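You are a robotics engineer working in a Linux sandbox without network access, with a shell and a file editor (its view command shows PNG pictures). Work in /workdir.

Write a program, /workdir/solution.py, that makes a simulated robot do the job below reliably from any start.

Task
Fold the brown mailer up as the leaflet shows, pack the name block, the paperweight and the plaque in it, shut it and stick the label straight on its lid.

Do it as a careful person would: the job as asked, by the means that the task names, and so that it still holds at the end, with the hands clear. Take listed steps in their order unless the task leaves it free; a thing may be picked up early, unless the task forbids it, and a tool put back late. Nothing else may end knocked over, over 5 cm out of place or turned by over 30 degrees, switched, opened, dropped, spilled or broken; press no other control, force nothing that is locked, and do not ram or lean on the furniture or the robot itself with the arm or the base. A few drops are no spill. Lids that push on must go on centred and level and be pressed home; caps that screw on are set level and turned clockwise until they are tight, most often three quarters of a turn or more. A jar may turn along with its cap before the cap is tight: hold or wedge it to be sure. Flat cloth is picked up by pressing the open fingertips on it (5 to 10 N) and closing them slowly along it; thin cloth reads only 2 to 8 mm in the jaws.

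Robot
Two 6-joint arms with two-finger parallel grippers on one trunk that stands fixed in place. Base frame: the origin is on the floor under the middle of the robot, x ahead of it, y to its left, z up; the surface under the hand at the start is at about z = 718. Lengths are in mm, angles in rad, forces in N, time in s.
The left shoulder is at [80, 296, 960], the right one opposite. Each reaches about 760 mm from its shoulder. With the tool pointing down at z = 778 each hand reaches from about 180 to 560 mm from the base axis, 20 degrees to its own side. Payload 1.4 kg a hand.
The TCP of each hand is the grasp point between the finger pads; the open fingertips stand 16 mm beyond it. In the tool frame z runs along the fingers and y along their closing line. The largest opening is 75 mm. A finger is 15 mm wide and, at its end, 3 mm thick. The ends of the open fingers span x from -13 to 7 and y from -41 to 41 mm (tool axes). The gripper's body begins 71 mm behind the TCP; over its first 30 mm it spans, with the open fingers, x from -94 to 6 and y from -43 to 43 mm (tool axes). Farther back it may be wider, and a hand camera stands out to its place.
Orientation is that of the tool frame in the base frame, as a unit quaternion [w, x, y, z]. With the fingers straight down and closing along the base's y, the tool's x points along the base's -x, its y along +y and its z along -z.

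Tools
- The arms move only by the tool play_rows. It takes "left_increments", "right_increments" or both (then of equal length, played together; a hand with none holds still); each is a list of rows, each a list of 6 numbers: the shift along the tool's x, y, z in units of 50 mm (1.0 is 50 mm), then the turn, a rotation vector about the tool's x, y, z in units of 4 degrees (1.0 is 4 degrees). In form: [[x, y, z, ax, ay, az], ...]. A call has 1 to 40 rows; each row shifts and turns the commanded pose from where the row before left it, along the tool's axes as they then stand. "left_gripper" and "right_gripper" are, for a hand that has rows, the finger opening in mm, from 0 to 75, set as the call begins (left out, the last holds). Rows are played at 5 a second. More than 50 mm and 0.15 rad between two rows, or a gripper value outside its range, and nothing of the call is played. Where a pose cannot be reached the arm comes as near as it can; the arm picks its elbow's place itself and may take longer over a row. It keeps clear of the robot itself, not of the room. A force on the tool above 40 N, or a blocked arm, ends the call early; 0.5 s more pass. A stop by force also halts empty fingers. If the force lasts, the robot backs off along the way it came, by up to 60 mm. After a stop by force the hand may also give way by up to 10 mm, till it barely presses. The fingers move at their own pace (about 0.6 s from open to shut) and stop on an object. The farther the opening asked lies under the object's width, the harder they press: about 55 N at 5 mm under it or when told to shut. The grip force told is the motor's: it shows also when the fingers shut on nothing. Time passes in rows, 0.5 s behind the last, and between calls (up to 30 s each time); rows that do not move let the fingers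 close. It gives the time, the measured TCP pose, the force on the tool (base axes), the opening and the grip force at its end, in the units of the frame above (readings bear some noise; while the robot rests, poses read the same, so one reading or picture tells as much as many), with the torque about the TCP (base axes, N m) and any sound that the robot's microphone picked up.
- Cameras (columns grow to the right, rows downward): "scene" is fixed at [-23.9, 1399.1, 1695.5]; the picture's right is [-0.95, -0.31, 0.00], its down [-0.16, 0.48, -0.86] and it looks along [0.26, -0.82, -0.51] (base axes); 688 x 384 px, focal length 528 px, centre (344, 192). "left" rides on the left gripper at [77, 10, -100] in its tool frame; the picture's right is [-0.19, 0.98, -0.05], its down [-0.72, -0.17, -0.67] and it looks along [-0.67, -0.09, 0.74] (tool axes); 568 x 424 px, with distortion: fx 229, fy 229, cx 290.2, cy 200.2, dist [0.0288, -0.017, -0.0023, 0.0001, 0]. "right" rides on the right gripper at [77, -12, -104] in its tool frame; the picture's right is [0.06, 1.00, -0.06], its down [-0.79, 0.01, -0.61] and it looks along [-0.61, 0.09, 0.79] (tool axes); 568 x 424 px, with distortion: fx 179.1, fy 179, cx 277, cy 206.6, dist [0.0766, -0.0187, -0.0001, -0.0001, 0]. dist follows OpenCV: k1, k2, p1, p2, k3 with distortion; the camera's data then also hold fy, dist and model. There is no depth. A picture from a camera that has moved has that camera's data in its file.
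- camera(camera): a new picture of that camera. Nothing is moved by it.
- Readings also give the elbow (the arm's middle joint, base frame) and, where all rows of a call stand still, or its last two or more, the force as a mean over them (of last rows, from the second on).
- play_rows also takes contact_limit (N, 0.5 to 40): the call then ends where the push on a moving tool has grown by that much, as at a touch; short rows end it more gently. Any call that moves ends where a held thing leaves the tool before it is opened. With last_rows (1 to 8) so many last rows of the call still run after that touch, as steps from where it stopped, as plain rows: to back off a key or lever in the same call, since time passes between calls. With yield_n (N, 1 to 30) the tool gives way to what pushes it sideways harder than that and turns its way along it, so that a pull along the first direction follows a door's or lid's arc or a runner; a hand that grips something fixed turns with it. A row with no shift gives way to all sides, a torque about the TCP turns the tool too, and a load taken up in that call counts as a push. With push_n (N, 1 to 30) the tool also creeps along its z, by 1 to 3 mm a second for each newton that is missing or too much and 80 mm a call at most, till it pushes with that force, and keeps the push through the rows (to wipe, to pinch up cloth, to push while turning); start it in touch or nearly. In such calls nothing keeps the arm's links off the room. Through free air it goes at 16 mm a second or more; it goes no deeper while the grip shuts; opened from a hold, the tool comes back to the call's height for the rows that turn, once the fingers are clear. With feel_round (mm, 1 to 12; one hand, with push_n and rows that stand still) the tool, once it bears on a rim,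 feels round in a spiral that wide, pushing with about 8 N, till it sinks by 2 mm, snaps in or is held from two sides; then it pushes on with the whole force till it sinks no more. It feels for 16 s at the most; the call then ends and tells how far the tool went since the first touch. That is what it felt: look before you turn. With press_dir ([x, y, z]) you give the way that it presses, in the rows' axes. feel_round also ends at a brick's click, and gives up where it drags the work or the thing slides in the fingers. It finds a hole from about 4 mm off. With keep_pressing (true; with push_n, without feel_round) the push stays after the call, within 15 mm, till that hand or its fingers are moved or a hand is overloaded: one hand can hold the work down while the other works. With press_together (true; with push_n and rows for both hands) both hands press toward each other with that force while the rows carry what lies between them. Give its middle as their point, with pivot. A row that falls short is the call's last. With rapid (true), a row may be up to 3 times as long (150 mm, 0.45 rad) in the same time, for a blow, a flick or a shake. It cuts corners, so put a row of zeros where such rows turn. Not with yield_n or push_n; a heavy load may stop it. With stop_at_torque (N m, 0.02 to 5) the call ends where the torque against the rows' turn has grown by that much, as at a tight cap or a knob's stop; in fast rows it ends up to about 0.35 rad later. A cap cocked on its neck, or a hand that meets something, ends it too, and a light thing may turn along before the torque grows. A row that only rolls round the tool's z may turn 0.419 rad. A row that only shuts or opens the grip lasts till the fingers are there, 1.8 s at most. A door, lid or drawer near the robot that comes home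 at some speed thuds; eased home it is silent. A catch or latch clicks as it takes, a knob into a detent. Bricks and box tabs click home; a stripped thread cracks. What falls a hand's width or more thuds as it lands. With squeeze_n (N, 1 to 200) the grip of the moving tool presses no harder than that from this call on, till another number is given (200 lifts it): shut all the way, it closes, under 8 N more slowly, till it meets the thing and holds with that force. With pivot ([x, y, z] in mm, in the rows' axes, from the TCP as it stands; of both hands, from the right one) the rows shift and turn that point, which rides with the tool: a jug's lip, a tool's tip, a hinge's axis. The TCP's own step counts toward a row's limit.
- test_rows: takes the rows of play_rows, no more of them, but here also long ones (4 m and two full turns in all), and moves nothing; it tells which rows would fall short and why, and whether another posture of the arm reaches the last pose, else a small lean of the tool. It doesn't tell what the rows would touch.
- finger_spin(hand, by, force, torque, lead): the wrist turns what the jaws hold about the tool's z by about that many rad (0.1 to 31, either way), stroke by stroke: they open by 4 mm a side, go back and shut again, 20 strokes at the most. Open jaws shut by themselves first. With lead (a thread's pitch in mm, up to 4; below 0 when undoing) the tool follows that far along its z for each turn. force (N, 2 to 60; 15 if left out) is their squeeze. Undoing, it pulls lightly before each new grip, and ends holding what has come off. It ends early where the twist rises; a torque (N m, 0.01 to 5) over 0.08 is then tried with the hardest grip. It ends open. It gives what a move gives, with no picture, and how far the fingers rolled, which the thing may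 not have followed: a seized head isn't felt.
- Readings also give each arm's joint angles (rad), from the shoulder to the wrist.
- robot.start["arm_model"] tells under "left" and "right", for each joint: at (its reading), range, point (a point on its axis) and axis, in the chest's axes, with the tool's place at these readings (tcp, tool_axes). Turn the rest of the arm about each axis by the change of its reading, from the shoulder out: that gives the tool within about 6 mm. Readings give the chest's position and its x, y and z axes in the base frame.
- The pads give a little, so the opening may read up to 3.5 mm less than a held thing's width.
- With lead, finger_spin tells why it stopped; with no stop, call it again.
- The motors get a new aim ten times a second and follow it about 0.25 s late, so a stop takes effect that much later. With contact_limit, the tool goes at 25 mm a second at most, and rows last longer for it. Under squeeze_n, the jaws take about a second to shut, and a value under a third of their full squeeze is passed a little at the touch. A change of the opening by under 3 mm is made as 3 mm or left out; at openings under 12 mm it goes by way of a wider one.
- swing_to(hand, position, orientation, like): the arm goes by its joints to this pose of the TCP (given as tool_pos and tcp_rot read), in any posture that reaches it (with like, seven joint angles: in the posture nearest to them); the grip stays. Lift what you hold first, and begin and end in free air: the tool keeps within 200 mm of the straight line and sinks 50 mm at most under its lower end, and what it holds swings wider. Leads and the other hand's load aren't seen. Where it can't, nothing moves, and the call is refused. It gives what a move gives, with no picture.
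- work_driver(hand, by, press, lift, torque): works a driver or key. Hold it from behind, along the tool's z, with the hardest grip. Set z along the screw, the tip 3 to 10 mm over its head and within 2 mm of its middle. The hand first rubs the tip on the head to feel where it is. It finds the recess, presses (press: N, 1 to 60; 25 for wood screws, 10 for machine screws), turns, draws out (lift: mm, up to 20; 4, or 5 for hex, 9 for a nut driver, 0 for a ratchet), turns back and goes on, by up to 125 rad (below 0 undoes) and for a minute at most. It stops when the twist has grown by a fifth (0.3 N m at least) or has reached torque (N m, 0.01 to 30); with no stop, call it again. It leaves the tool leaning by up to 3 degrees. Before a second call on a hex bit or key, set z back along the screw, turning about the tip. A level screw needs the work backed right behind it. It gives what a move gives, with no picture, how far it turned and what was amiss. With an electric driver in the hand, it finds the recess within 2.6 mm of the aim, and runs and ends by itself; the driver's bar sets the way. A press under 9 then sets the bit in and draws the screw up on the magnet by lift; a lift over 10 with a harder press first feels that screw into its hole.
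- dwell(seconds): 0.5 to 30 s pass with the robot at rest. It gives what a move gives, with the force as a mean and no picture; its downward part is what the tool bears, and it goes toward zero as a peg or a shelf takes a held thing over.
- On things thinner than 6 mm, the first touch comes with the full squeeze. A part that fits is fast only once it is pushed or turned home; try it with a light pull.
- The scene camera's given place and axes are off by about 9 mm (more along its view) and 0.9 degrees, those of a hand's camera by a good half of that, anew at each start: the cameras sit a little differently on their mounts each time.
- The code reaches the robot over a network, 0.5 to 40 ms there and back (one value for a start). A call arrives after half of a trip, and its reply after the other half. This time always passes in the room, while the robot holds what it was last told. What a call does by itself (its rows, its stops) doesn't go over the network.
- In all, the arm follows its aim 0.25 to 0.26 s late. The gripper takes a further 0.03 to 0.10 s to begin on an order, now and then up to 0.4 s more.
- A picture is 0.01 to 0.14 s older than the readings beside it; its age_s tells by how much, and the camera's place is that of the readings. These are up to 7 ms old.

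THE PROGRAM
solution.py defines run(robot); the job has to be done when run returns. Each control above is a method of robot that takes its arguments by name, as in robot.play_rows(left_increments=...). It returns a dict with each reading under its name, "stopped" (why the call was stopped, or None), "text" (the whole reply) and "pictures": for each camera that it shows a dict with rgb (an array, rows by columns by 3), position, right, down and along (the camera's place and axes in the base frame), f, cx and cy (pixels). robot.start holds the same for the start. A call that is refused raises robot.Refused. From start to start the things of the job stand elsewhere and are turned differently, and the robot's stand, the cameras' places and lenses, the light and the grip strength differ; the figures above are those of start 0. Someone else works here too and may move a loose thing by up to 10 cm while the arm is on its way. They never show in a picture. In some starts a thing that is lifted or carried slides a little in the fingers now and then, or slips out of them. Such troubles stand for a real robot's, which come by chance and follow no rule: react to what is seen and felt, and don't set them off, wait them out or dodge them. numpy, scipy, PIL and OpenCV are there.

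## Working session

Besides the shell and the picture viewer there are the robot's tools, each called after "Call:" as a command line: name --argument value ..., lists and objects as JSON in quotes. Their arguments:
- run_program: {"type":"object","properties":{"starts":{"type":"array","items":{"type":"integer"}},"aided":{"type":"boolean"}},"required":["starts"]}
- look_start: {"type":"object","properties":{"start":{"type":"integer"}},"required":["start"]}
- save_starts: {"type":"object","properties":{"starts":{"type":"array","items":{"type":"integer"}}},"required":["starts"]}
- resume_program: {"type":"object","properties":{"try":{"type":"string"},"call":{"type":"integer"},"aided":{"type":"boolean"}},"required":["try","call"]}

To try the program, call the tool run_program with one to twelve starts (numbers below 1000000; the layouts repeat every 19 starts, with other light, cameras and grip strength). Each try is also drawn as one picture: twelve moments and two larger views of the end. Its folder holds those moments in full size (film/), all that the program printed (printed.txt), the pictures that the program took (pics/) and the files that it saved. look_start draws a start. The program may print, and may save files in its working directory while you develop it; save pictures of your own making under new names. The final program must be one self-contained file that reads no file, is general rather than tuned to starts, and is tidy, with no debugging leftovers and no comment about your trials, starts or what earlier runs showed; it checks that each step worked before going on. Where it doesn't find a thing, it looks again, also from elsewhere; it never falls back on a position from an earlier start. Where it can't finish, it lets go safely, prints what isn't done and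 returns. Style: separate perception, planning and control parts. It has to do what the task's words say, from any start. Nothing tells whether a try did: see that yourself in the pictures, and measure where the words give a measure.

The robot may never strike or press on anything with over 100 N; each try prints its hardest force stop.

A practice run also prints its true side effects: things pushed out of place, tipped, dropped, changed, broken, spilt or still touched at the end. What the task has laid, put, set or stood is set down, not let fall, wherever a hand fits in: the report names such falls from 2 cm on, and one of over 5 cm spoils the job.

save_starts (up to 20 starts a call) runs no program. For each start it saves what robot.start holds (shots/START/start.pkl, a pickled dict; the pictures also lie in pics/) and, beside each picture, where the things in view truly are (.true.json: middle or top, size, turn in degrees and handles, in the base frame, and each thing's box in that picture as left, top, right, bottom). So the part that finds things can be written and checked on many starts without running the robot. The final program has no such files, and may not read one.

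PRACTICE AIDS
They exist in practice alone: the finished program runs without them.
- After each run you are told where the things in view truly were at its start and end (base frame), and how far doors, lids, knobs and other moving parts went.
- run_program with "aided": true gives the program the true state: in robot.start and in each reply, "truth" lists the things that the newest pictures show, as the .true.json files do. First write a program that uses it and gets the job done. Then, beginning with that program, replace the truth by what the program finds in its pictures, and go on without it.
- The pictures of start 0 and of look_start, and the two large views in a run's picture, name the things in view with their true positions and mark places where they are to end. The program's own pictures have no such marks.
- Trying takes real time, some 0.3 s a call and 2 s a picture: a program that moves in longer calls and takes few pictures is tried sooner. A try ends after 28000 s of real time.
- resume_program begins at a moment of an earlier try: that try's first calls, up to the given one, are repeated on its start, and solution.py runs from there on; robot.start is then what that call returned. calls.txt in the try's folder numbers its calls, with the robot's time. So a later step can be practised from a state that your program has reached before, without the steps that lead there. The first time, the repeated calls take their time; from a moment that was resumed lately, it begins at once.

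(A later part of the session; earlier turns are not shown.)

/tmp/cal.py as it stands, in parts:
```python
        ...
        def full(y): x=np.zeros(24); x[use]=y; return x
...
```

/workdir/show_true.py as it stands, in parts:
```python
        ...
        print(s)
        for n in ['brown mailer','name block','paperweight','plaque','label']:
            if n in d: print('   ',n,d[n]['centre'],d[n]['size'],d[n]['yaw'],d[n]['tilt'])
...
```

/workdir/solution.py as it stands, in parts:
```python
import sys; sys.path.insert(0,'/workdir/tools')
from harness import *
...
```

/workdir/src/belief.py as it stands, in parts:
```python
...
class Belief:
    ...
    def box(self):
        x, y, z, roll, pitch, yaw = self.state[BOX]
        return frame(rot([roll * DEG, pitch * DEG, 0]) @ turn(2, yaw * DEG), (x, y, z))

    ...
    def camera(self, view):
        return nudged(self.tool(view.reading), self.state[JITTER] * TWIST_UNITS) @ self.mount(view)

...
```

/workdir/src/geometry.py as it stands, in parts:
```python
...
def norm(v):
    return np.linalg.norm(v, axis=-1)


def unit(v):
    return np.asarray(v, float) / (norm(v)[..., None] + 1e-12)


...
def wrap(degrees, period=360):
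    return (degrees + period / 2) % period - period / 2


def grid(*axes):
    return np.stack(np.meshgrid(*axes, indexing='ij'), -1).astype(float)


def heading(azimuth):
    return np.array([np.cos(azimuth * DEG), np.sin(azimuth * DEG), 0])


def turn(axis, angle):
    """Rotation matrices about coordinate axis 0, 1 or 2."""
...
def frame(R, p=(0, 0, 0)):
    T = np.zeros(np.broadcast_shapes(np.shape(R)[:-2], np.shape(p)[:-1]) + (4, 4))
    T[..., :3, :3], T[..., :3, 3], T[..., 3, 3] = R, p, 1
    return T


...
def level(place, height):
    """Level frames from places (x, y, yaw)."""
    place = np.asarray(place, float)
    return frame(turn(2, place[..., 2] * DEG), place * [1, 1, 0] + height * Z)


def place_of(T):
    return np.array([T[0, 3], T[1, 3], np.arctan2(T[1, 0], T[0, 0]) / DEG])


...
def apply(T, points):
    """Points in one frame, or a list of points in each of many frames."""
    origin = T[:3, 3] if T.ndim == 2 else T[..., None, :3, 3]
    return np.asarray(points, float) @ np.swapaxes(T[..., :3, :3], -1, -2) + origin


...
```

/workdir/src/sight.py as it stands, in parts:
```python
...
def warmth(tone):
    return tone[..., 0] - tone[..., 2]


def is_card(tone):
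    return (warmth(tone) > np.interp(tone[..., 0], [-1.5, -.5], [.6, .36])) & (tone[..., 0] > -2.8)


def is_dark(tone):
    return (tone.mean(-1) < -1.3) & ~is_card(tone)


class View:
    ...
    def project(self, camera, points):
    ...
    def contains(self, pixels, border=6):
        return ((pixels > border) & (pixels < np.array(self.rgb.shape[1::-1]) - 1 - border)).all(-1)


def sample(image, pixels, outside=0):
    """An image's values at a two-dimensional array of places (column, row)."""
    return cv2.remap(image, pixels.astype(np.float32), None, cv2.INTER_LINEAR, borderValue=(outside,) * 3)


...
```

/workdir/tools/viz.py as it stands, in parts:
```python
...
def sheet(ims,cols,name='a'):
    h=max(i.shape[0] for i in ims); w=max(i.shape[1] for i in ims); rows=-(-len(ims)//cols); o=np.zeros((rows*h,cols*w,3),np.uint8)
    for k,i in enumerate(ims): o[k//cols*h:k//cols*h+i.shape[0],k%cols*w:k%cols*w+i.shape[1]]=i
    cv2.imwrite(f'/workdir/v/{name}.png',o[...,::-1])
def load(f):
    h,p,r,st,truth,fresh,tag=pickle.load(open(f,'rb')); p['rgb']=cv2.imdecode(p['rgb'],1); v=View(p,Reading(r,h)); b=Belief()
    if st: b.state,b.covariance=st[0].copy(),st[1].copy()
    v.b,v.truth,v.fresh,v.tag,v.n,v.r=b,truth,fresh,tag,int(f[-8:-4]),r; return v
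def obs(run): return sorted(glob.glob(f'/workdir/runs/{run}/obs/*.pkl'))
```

View /workdir/v/a.png

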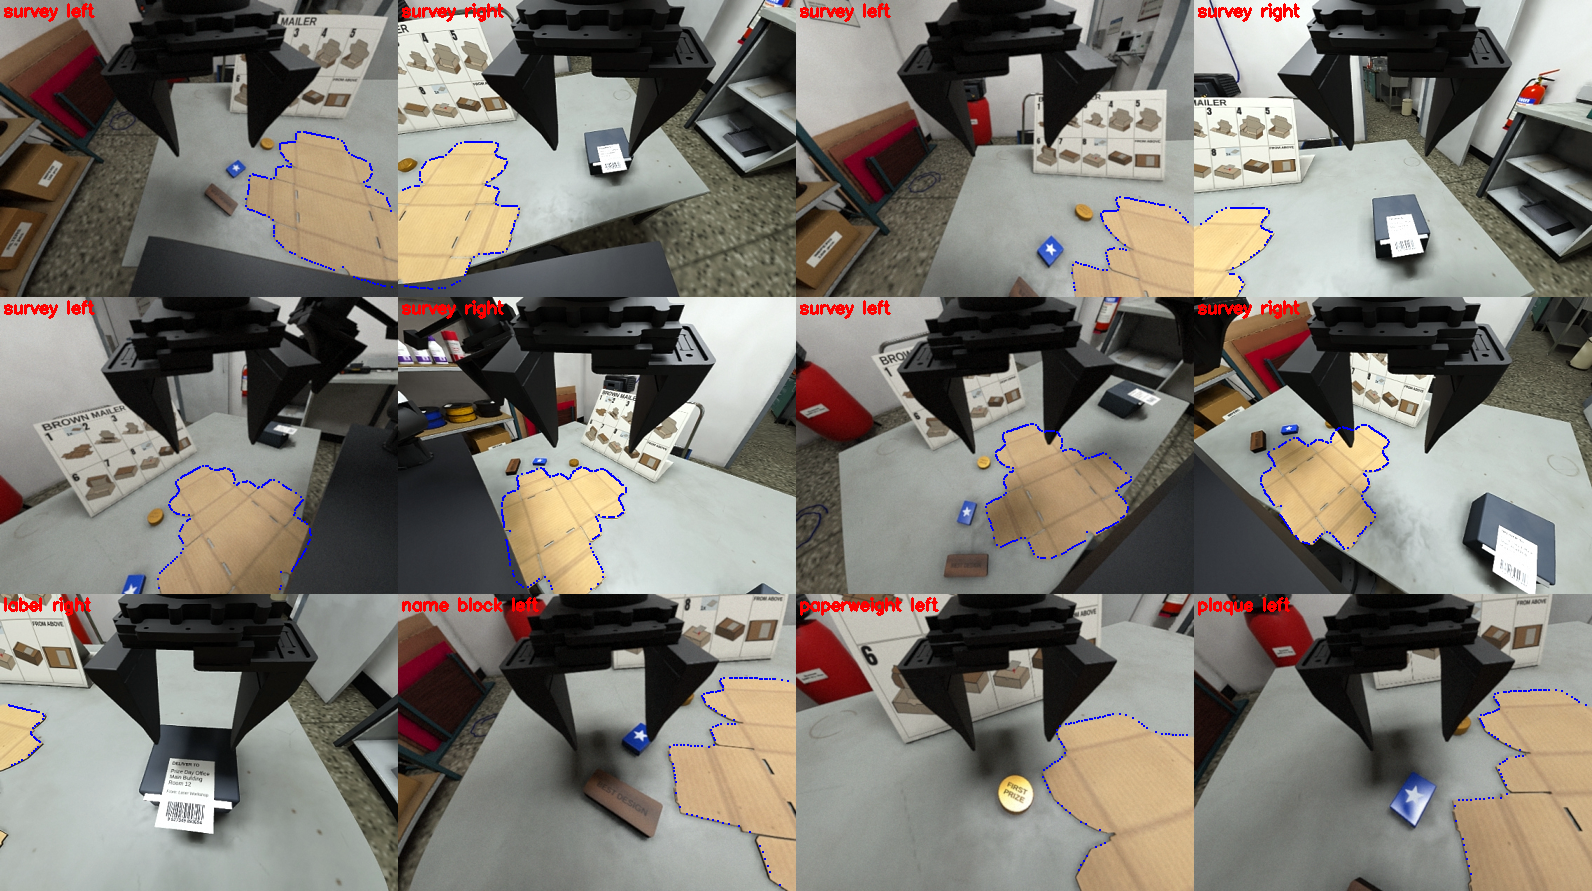

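```bash
cd /workdir && cat >> tools/viz.py <<'E'
SURVEYS=[d.split('/')[-1] for d in sorted(glob.glob('/workdir/runs/08[01]_start*'))]
def true_frame(t): return level([*t['centre'][:2],t['yaw']],t['centre'][2])
def gauge(b,truth): return b.box@inv(true_frame(truth['brown mailer']))
E
cat > /tmp/a.py <<'E'
import sys; sys.path.insert(0,'/workdir/tools')
from viz import *
ims=[];lf=[]
for run in SURVEYS:
    V=[load(f) for f in obs(run)]
    b=V[18].b; tr=V[18].truth; Gm=gauge(b,tr)
    for n in ('name block','paperweight','plaque','label'):
        for v in V[:8]+[v for v in V if v.tag==n]:
            p=apply(Gm,v.truth.get(n,tr[n])['centre']); c=b.camera(v); px=v.project(c,p)
            if v.contains(px,10) and (v.hand=='right')==(n=='label'):
                r=v.focal[0]*(110 if n=='label' else 65)/norm(p-c[:3,3]); g=grid(np.linspace(r,-r,80),np.linspace(r,-r,80)).swapaxes(0,1)+px
                ims.append(sample(v.rgb,g).astype(np.uint8))
            elif (v.hand=='right')==(n=='label'): ims.append(np.zeros((80,80,3),np.uint8))
        while len(ims)%5: ims.append(np.zeros((80,80,3),np.uint8))
    print(run,[tr[n]['size'] for n in ('name block','paperweight','plaque','label','leaflet')],tr['leaflet']['centre'],tr['leaflet']['yaw'])
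sheet(ims,20)
E
python3 /tmp/a.py
```

```text
Traceback (most recent call last):
  File "/tmp/a.py", line 15, in <module>
    print(run,[tr[n]['size'] for n in ('name block','paperweight','plaque','label','leaflet')],tr['leaflet']['centre'],tr['leaflet']['yaw'])
               ~~^^^
KeyError: 'leaflet'
```

View /workdir/v/a.png

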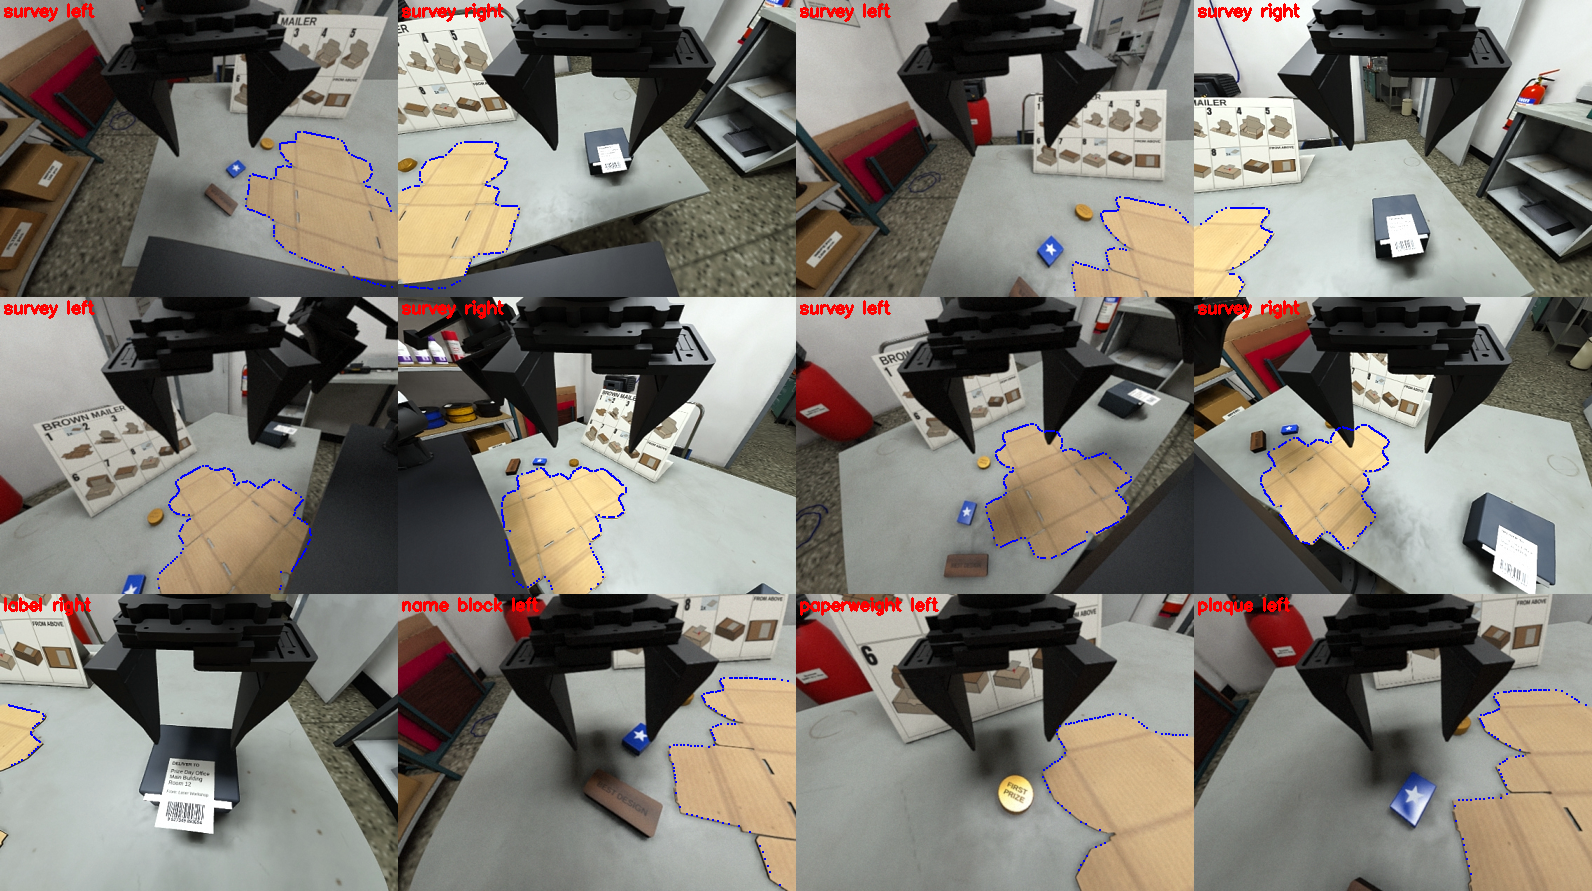

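```bash
cd /workdir && sed -i "s/    print(run,.*/    print(run,[tr[n]['size'] for n in ('name block','paperweight','plaque','label')],[(t['centre'],t['yaw'],t['size']) for t in [V[-1].truth.get('leaflet')] if t])/" /tmp/a.py && python3 /tmp/a.py
```

```text
080_start38 [[86.0, 34.0, 18.0], [42.0, 42.0, 16.0], [50.0, 34.0, 16.0], [60.0, 80.0, 0.0]] [([799.0, 93.0, 850.0], -93.0, [420.0, 193.0, 265.0])]
080_start41 [[86.0, 34.0, 18.0], [42.0, 42.0, 16.0], [50.0, 34.0, 16.0], [60.0, 80.0, 0.0]] [([757.0, 78.0, 862.0], -98.0, [420.0, 193.0, 265.0])]
081_start39 [[86.0, 34.0, 18.0], [42.0, 42.0, 16.0], [50.0, 34.0, 16.0], [60.0, 80.0, 0.0]] [([708.0, 116.0, 845.0], -88.0, [420.0, 193.0, 265.0])]
081_start40 [[86.0, 34.0, 18.0], [42.0, 42.0, 16.0], [50.0, 34.0, 16.0], [60.0, 80.0, 0.0]] []
081_start42 [[86.0, 34.0, 18.0], [42.0, 42.0, 16.0], [50.0, 34.0, 16.0], [60.0, 80.0, 0.0]] [([804.0, 115.0, 857.0], -77.0, [420.0, 193.0, 265.0])]
081_start43 [[86.0, 34.0, 18.0], [42.0, 42.0, 16.0], [50.0, 34.0, 16.0], [60.0, 80.0, 0.0]] [([792.0, -11.0, 858.0], -110.0, [420.0, 193.0, 265.0])]
081_start44 [[86.0, 34.0, 18.0], [42.0, 42.0, 16.0], [50.0, 34.0, 16.0], [60.0, 80.0, 0.0]] [([664.0, -189.0, 850.0], -102.0, [420.0, 193.0, 265.0])]
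081_start47 [[86.0, 34.0, 18.0], [42.0, 42.0, 16.0], [50.0, 34.0, 16.0], [60.0, 80.0, 0.0]] [([502.0, -465.0, 846.0], -128.0, [420.0, 193.0, 265.0])]
081_start48 [[86.0, 34.0, 18.0], [42.0, 42.0, 16.0], [50.0, 34.0, 16.0], [60.0, 80.0, 0.0]] [([595.0, -379.0, 858.0], -126.0, [420.0, 193.0, 265.0])]
081_start50 [[86.0, 34.0, 18.0], [42.0, 42.0, 16.0], [50.0, 34.0, 16.0], [60.0, 80.0, 0.0]] []
081_start51 [[86.0, 34.0, 18.0], [42.0, 42.0, 16.0], [50.0, 34.0, 16.0], [60.0, 80.0, 0.0]] [([700.0, 207.0, 862.0], -74.0, [420.0, 193.0, 265.0])]
081_start52 [[86.0, 34.0, 18.0], [42.0, 42.0, 16.0], [50.0, 34.0, 16.0], [60.0, 80.0, 0.0]] [([790.0, 116.0, 854.0], -79.0, [420.0, 193.0, 265.0])]
081_start54 [[86.0, 34.0, 18.0], [42.0, 42.0, 16.0], [50.0, 34.0, 16.0], [60.0, 80.0, 0.0]] [([852.0, -43.0, 845.0], -94.0, [420.0, 193.0, 265.0])]
081_start56 [[86.0, 34.0, 18.0], [42.0, 42.0, 16.0], [50.0, 34.0, 16.0], [60.0, 80.0, 0.0]] [([755.0, 44.0, 844.0], -90.0, [420.0, 193.0, 265.0])]
```

View /workdir/v/a.png

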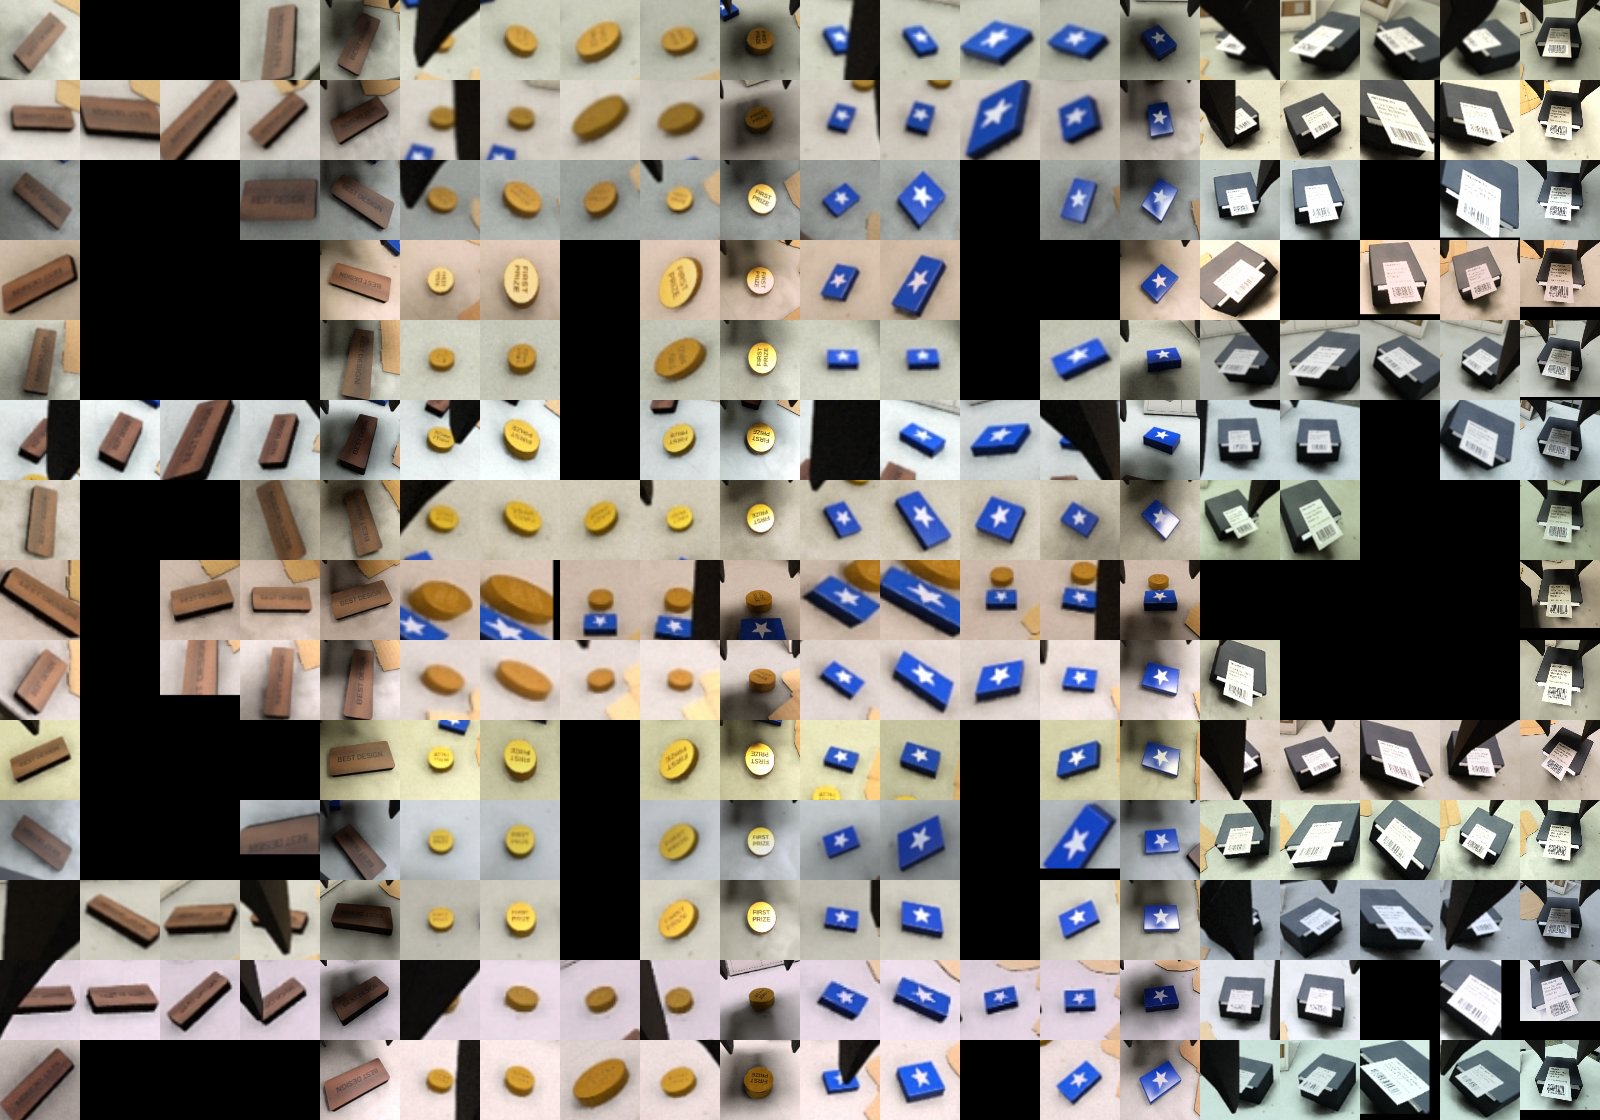

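```bash
cd /workdir && cat > /tmp/a.py <<'E'
import sys; sys.path.insert(0,'/workdir/tools')
from viz import *
D={}
rng=np.random.default_rng(0)
for run in SURVEYS:
    V=[load(f) for f in obs(run)]
    b=V[18].b; tr=V[18].truth; Gm=gauge(b,tr)
    for v in V[:22]:
        c=b.camera(v)
        def add(n,P):
            px=v.project(c,P); ok=v.contains(px,10)
            if ok.all():
                t=sample(v.tone,px[None])[0]
                if not is_dark(t).mean()>.3 or n in('plaque','feeder') and v.tag!='cal': D.setdefault(n,[]).append(t)
        for n in ('name block','paperweight','plaque'):
            t=v.truth.get(n,tr[n]); s=np.array(t['size'])/2; a=rng.uniform(0,7,8)
            if norm(c[:3,3]-t['centre'])<520: add(n,apply(Gm@true_frame(t),np.c_[np.cos(a)*s[0]*.7,np.sin(a)*s[1]*.5,0*a+s[2]]))
        add('card',apply(b.box,FACE_POINT[rng.choice(len(FACE_POINT),4)]*.85))
        add('table',apply(b.box,[[150,160,0],[-150,160,0],[130,230,0],[-130,230,0]]))
        add('feeder',apply(Gm@true_frame(tr['label']),[[45,30,0],[-45,30,0],[0,70,0]]))
im=np.full((700,1400,3),255,np.uint8)
for n,col in (('card',(255,160,0)),('table',(0,200,0)),('name block',(160,0,0)),('paperweight',(200,0,200)),('plaque',(0,0,255)),('feeder',(0,0,0))):
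    t=np.vstack(D[n]); print(n,len(t),np.percentile(np.c_[t[:,0]-t[:,1],t[:,1]-t[:,2],t[:,1]],[5,25,50,75,95],0).T.round(2).tolist())
    for r,g,bb in t:
        cv2.circle(im,(int(350+(g-bb)*150),int(350-(r-g)*300)),1,col,-1)
        cv2.circle(im,(int(1000+(r-bb)*120),int(200-g*150)),1,col,-1)
sheet([im],1)
E
python3 /tmp/a.py
```

```text
card 632 [[0.16, 0.23, 0.27, 0.33, 0.4], [0.26, 0.35, 0.38, 0.43, 0.52], [-1.7, -0.52, -0.32, -0.18, -0.09]]
table 556 [[-0.08, -0.04, -0.01, 0.0, 0.13], [-0.06, -0.01, 0.0, 0.02, 0.1], [-2.53, -0.37, -0.09, -0.0, 0.06]]
name block 488 [[0.17, 0.26, 0.37, 0.46, 0.53], [0.05, 0.14, 0.22, 0.31, 0.45], [-1.98, -1.6, -1.35, -1.11, -0.82]]
paperweight 984 [[0.07, 0.26, 0.33, 0.4, 0.49], [0.35, 0.78, 0.97, 1.16, 1.38], [-1.39, -1.06, -0.82, -0.42, 0.14]]
plaque 840 [[-1.07, -0.81, -0.55, -0.32, -0.09], [-1.5, -1.3, -1.11, -0.84, -0.38], [-2.23, -1.41, -1.23, -0.88, -0.23]]
feeder 336 [[-0.15, -0.11, -0.07, -0.03, 0.07], [-0.27, -0.19, -0.15, -0.09, 0.05], [-2.97, -1.5, -1.2, -1.06, -0.83]]
```

View /workdir/v/a.png

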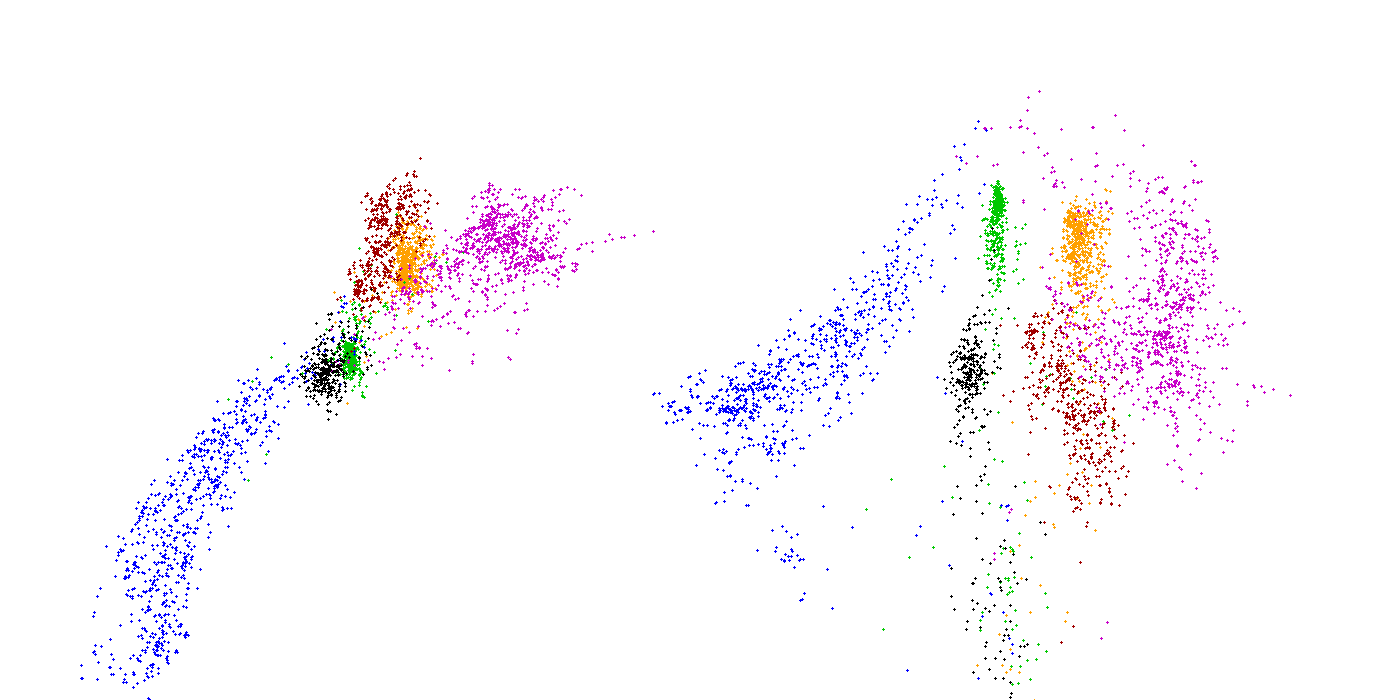

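```bash
cd /workdir && cat > /tmp/a.py <<'E'
import sys; sys.path.insert(0,'/workdir/tools')
from viz import *
ims=[]
for run in SURVEYS:
    V=[load(f) for f in obs(run)]
    b=V[18].b; tr=V[18].truth; Gm=gauge(b,tr); t=V[-1].truth.get('leaflet')
    if not t: continue
    L=Gm@true_frame(t)@frame(turn(0,55*DEG)); g=apply(L,grid(np.arange(-240,240,.92),np.arange(180,-180,-.92),[2])[:,:,0].swapaxes(0,1))
    def q(v):
        px=v.project(b.camera(v),g[::10,::10]); return (v.contains(px)&(sample(v.tone,px)[...,1]>-1.3)).mean()
    v=max(V[:22],key=q); ims.append(sample(v.rgb,v.project(b.camera(v),g)).astype(np.uint8))
sheet(ims,3)
E
python3 /tmp/a.py
```

```text
(no output)
```

View /workdir/v/a.png

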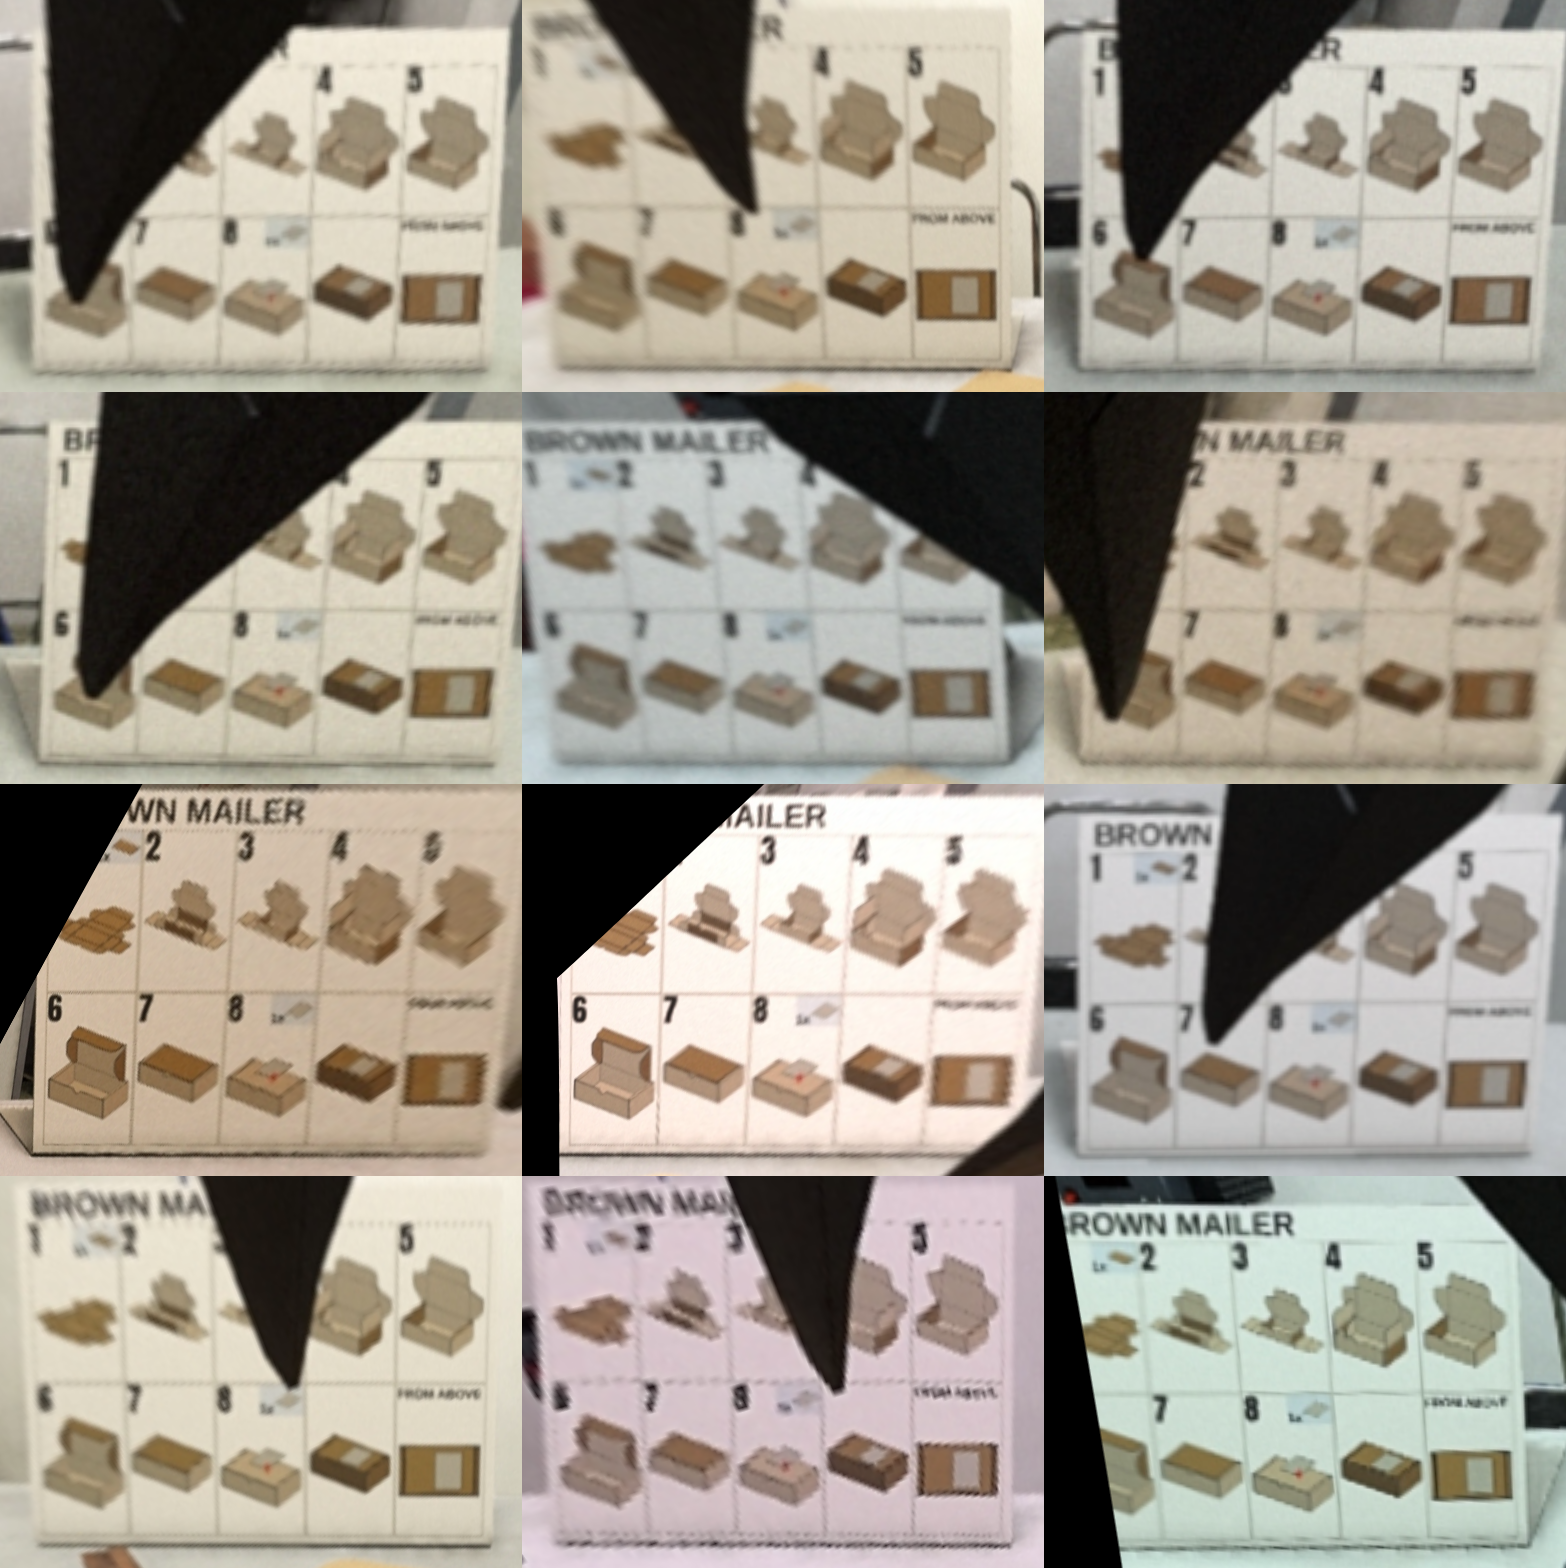

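```bash
cd /workdir && cat > src/things.py <<'E'
from belief import *

# ======================================================================================================
# Perception: the table, the leaflet, the label feeder and the things to be packed
# ======================================================================================================


def is_plain(tone):
    return (abs(warmth(tone)) < .25) & (tone[..., 1] > -.8)


def is_bright(tone):
    return (warmth(tone) < .35) & (tone[..., 1] > -.45)


def is_drawing(tone):
    return (warmth(tone) > .2) & (tone[..., 1] < -.2) & (tone[..., 0] > -2)


def is_slate(tone):
    return (abs(warmth(tone) + .25) < .3) & (abs(tone[..., 1] + 1.6) < 1)


def is_blue(tone):
    return warmth(tone) < -.6


def is_gold(tone):
    return (tone[..., 1] - tone[..., 2] > .62) & (tone[..., 0] > tone[..., 1]) | (tone[..., 0] > .5)


def is_brown(tone):
    red, green, blue = np.moveaxis(tone, -1, 0)
    return (red - blue > .2) & (red - green > .9 * (green - blue)) & (green < -.6) & (red > -2.8)


def corners(size, count=4):
    """The outline of a rectangle, or of a circle."""
    if count == 4:
        return np.array([(1, 1, 0), (-1, 1, 0), (-1, -1, 0), (1, -1, 0)]) * size / 2
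    return np.array([heading(azimuth) for azimuth in np.arange(count) * 360 / count]) * size / 2


def rim(outline, step):
    """Points along an outline, and their outward normals."""
    samples = [(a + share * (b - a), np.cross(unit(b - a), Z)) for a, b in zip(outline, np.roll(outline, -1, 0))
               for share in np.linspace(0, 1, int(norm(b - a) / step) + 3)[1:-1]]
    return map(np.array, zip(*samples))


Item = namedtuple('Item', 'size corner_count colour')
ITEMS = {'name block': Item(np.array([86, 34, 18.]), 4, is_brown),
         'plaque': Item(np.array([50, 34, 16.]), 4, is_blue),
         'paperweight': Item(np.array([42, 42, 16.]), 20, is_gold)}
LABEL_SIZE, FEEDER_HEIGHT = np.array([60, 80, 0.]), 75
FEEDER_PATTERN = [(is_bright, grid([-20, 20], [-2, 14, 30], [FEEDER_HEIGHT])),
                  (is_slate, grid([-46, 46], [0, 25, 50], [FEEDER_HEIGHT])),
                  (is_slate, grid([-46, 0, 46], [58, 88], [FEEDER_HEIGHT])),
                  (is_plain, grid([-40, 0, 40], [120], [FEEDER_HEIGHT]))]
LEAFLET_FACE = frame(turn(0, 55 * DEG), (0, 0, 132))
LEAFLET_PATTERN = [(colour, apply(LEAFLET_FACE, grid(np.arange(-2, 3) * 81, [height], [2])))
                   for colour, height in ((is_bright, -142), (is_drawing, -93), (is_bright, -14), (is_drawing, 44))]


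def item_pattern(item):
    def is_ground(tone):
        return (is_plain(tone + .7) | is_card(tone)) & ~item.colour(tone)

    inner, _ = rim(corners(item.size - 14, item.corner_count), 20)
    outer, _ = rim(corners(item.size + 24, item.corner_count), 30)
    return [(item.colour, inner + item.size[2] * Z), (is_ground, outer + item.size[2] * Z / 2)]


def seek(belief, views, pattern, spots, yaws, step):
    """The place on the table where a pattern of coloured points shows best, and how well."""
    sights = [(view, belief.camera(view),
               [cv2.GaussianBlur(colour(view.tone).astype(np.float32), (0, 0), 1.2) for colour, _ in pattern])
              for view in views]

    def score(places):
        total, frames = np.zeros(len(places)), level(places, belief.table)
        for view, camera, maps in sights:
            shares = np.ones(len(places))
            for shown, (_, points) in zip(maps, pattern):
                live = shares > 0
                if live.any():
                    pixels = view.project(camera, apply(frames[live], points.reshape(-1, 3)))
                    shares[live] *= sample(shown, pixels).mean(1)
                    shares[shares < .1] = 0
            total += shares
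        return total

    places = (np.c_[spots.reshape(-1, 2), np.zeros(spots.size // 2)][:, None] + np.outer(yaws, Z)).reshape(-1, 3)
    scores = np.concatenate([score(some) for some in np.array_split(places, len(places) // 20000 + 1)])
    steps = np.linspace(-1, 1, 7)
    places = (places[scores.argsort()[-12:], None] + grid(step * steps, step * steps, 9 * steps).reshape(-1, 3))
    scores = score(places.reshape(-1, 3))
    return places.reshape(-1, 3)[scores.argmax()], scores.max()


def find_table(belief, views):
    """The corners of the part of the table top that has been seen."""
    cells = grid(np.arange(-100, 900, 8), np.arange(-800, 800, 8), [belief.table])[:, :, 0]
    seen = np.zeros(cells.shape[:2], bool)
    for view in views:
        tone = cv2.medianBlur(view.tone.astype(np.float32), 5)
        ground = (is_plain(tone - .1) | is_card(tone) & (tone[..., 1] > -.8)).astype(np.float32)
        seen |= ndimage.binary_opening(sample(ground, view.project(belief.camera(view), cells)) > .9, iterations=3)
    parts = ndimage.label(seen)[0]
    under_mailer = parts[seen & (norm(cells - belief.box[:3, 3]) < 100)]
    return cv2.convexHull(cells[parts == np.bincount(under_mailer).argmax(), :2].astype(np.float32))[:, 0]
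E
cat > /tmp/a.py <<'E'
import sys; sys.path.insert(0,'/workdir/tools')
from viz import *
from things import *
ims=[]
for run in SURVEYS:
    V=[load(f) for f in obs(run)]
    b=V[18].b; tr=V[7].truth; Gm=gauge(b,tr); tr['leaflet']=V[-1].truth.get('leaflet'); W=V[:8]; t0=time.time()
    hull=find_table(b,W); o=run[4:]
    cells=grid(np.arange(900,-100,-4),np.arange(800,-800,-4),[b.table])[:,:,0]
    im=np.max([sample(v.rgb,v.project(b.camera(v),cells)) for v in W],0).astype(np.uint8)
    P=lambda p:np.c_[(800-p[:,1])/4,(900-p[:,0])/4].astype(np.int32)
    cv2.polylines(im,[P(hull)],True,(255,0,0))
    def rep(n,pl,s,per=360):
        global o
        if tr.get(n): e=pl-place_of(Gm@true_frame(tr[n])); e[2]=wrap(e[2],per)
        else: e=pl
        o+=f' {n[:3]}{e.round(0).astype(int).tolist()} {s:.1f}'
    rep('leaflet',*seek(b,W,LEAFLET_PATTERN,grid(np.arange(300,1000,20),np.arange(-700,700,20)),np.arange(-150,-29,10),20))
    rep('label',*seek(b,W,FEEDER_PATTERN,grid(np.arange(0,750,12),np.arange(-750,750,12)),np.arange(-180,180,15),12))
    for n,it in ITEMS.items(): rep(n,*seek(b,W,item_pattern(it),grid(np.arange(100,800,8),np.arange(-600,700,8)),np.arange(0,180 if it.corner_count==4 else 1,15),8),180 if it.corner_count==4 else 1e-3)
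    print(o,round(time.time()-t0,1)); ims.append(im)
sheet(ims,4)
E
python3 /tmp/a.py
```

```text
start38 lea[-3, 11, -1] 1.7 lab[0, 3, 1] 4.9 nam[-3, -2, -1] 2.9 pla[-2, 2, 4] 4.3 pap[-6, 0, 0] 3.8 4.1
start41 lea[3, 13, -2] 2.8 lab[-1, -2, 2] 3.0 nam[-1, 0, 1] 4.7 pla[1, -3, -4] 4.2 pap[-6, -3, 0] 4.0 3.5
start39 lea[-8, 4, -2] 2.2 lab[-2, 3, 1] 3.9 nam[2, 1, 0] 3.7 pla[0, -3, -2] 4.5 pap[-1, -2, 0] 5.0 3.7
start40 lea[720, 133, -77] 1.8 lab[2, 5, -5] 3.0 nam[-2, -8, -2] 1.6 pla[-2, -3, 20] 2.9 pap[-2, -5, 0] 2.4 3.5
start42 lea[-8, 4, -1] 2.4 lab[-5, 2, 2] 3.9 nam[1, -3, 4] 2.3 pla[-2, -9, 31] 2.9 pap[0, -4, 0] 3.5 3.5
start43 lea[10, 15, -3] 2.5 lab[-5, 4, 0] 3.7 nam[0, -2, 9] 4.1 pla[-2, -5, -19] 4.5 pap[0, -4, 0] 3.5 3.7
start44 lea[-2, -1, 1] 1.1 lab[-10, 2, 2] 3.2 nam[0, -1, 0] 3.4 pla[0, -4, -1] 5.5 pap[-1, -4, 0] 5.2 3.9
start47 lea[-9, -2, 8] 1.4 lab[12, 3, 4] 1.0 nam[1, -1, -4] 5.5 pla[-1, 1, 15] 6.4 pap[-1, 0, 0] 5.6 3.8
start48 lea[2, 11, -1] 0.9 lab[2, 9, -8] 2.5 nam[-2, -2, -4] 3.7 pla[0, -4, -4] 5.0 pap[-6, -1, 0] 5.4 3.8
start50 lea[833, 73, -96] 2.1 lab[-3, 2, 0] 2.8 nam[1, -3, 0] 2.2 pla[2, -1, -2] 3.1 pap[-1, -2, 0] 4.0 3.5
start51 lea[-10, 5, 1] 2.3 lab[1, 6, -3] 4.0 nam[1, -3, -6] 3.3 pla[0, -4, 1] 3.8 pap[-3, -5, 0] 4.2 3.5
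start52 lea[-5, 1, -1] 2.0 lab[-5, 1, 4] 2.8 nam[-2, -4, -6] 3.8 pla[2, -4, 9] 4.7 pap[0, -3, 0] 4.0 3.5
start54 lea[2, -4, 0] 1.9 lab[-7, 7, 2] 2.6 nam[-1, -3, -2] 3.4 pla[-1, -3, -21] 6.3 pap[-5, -3, 0] 4.9 3.5
start56 lea[0, 5, 1] 3.9 lab[-2, 7, -2] 3.2 nam[-7, -6, -1] 2.2 pla[-1, -2, -8] 4.7 pap[-6, 1, 0] 4.2 3.6
```

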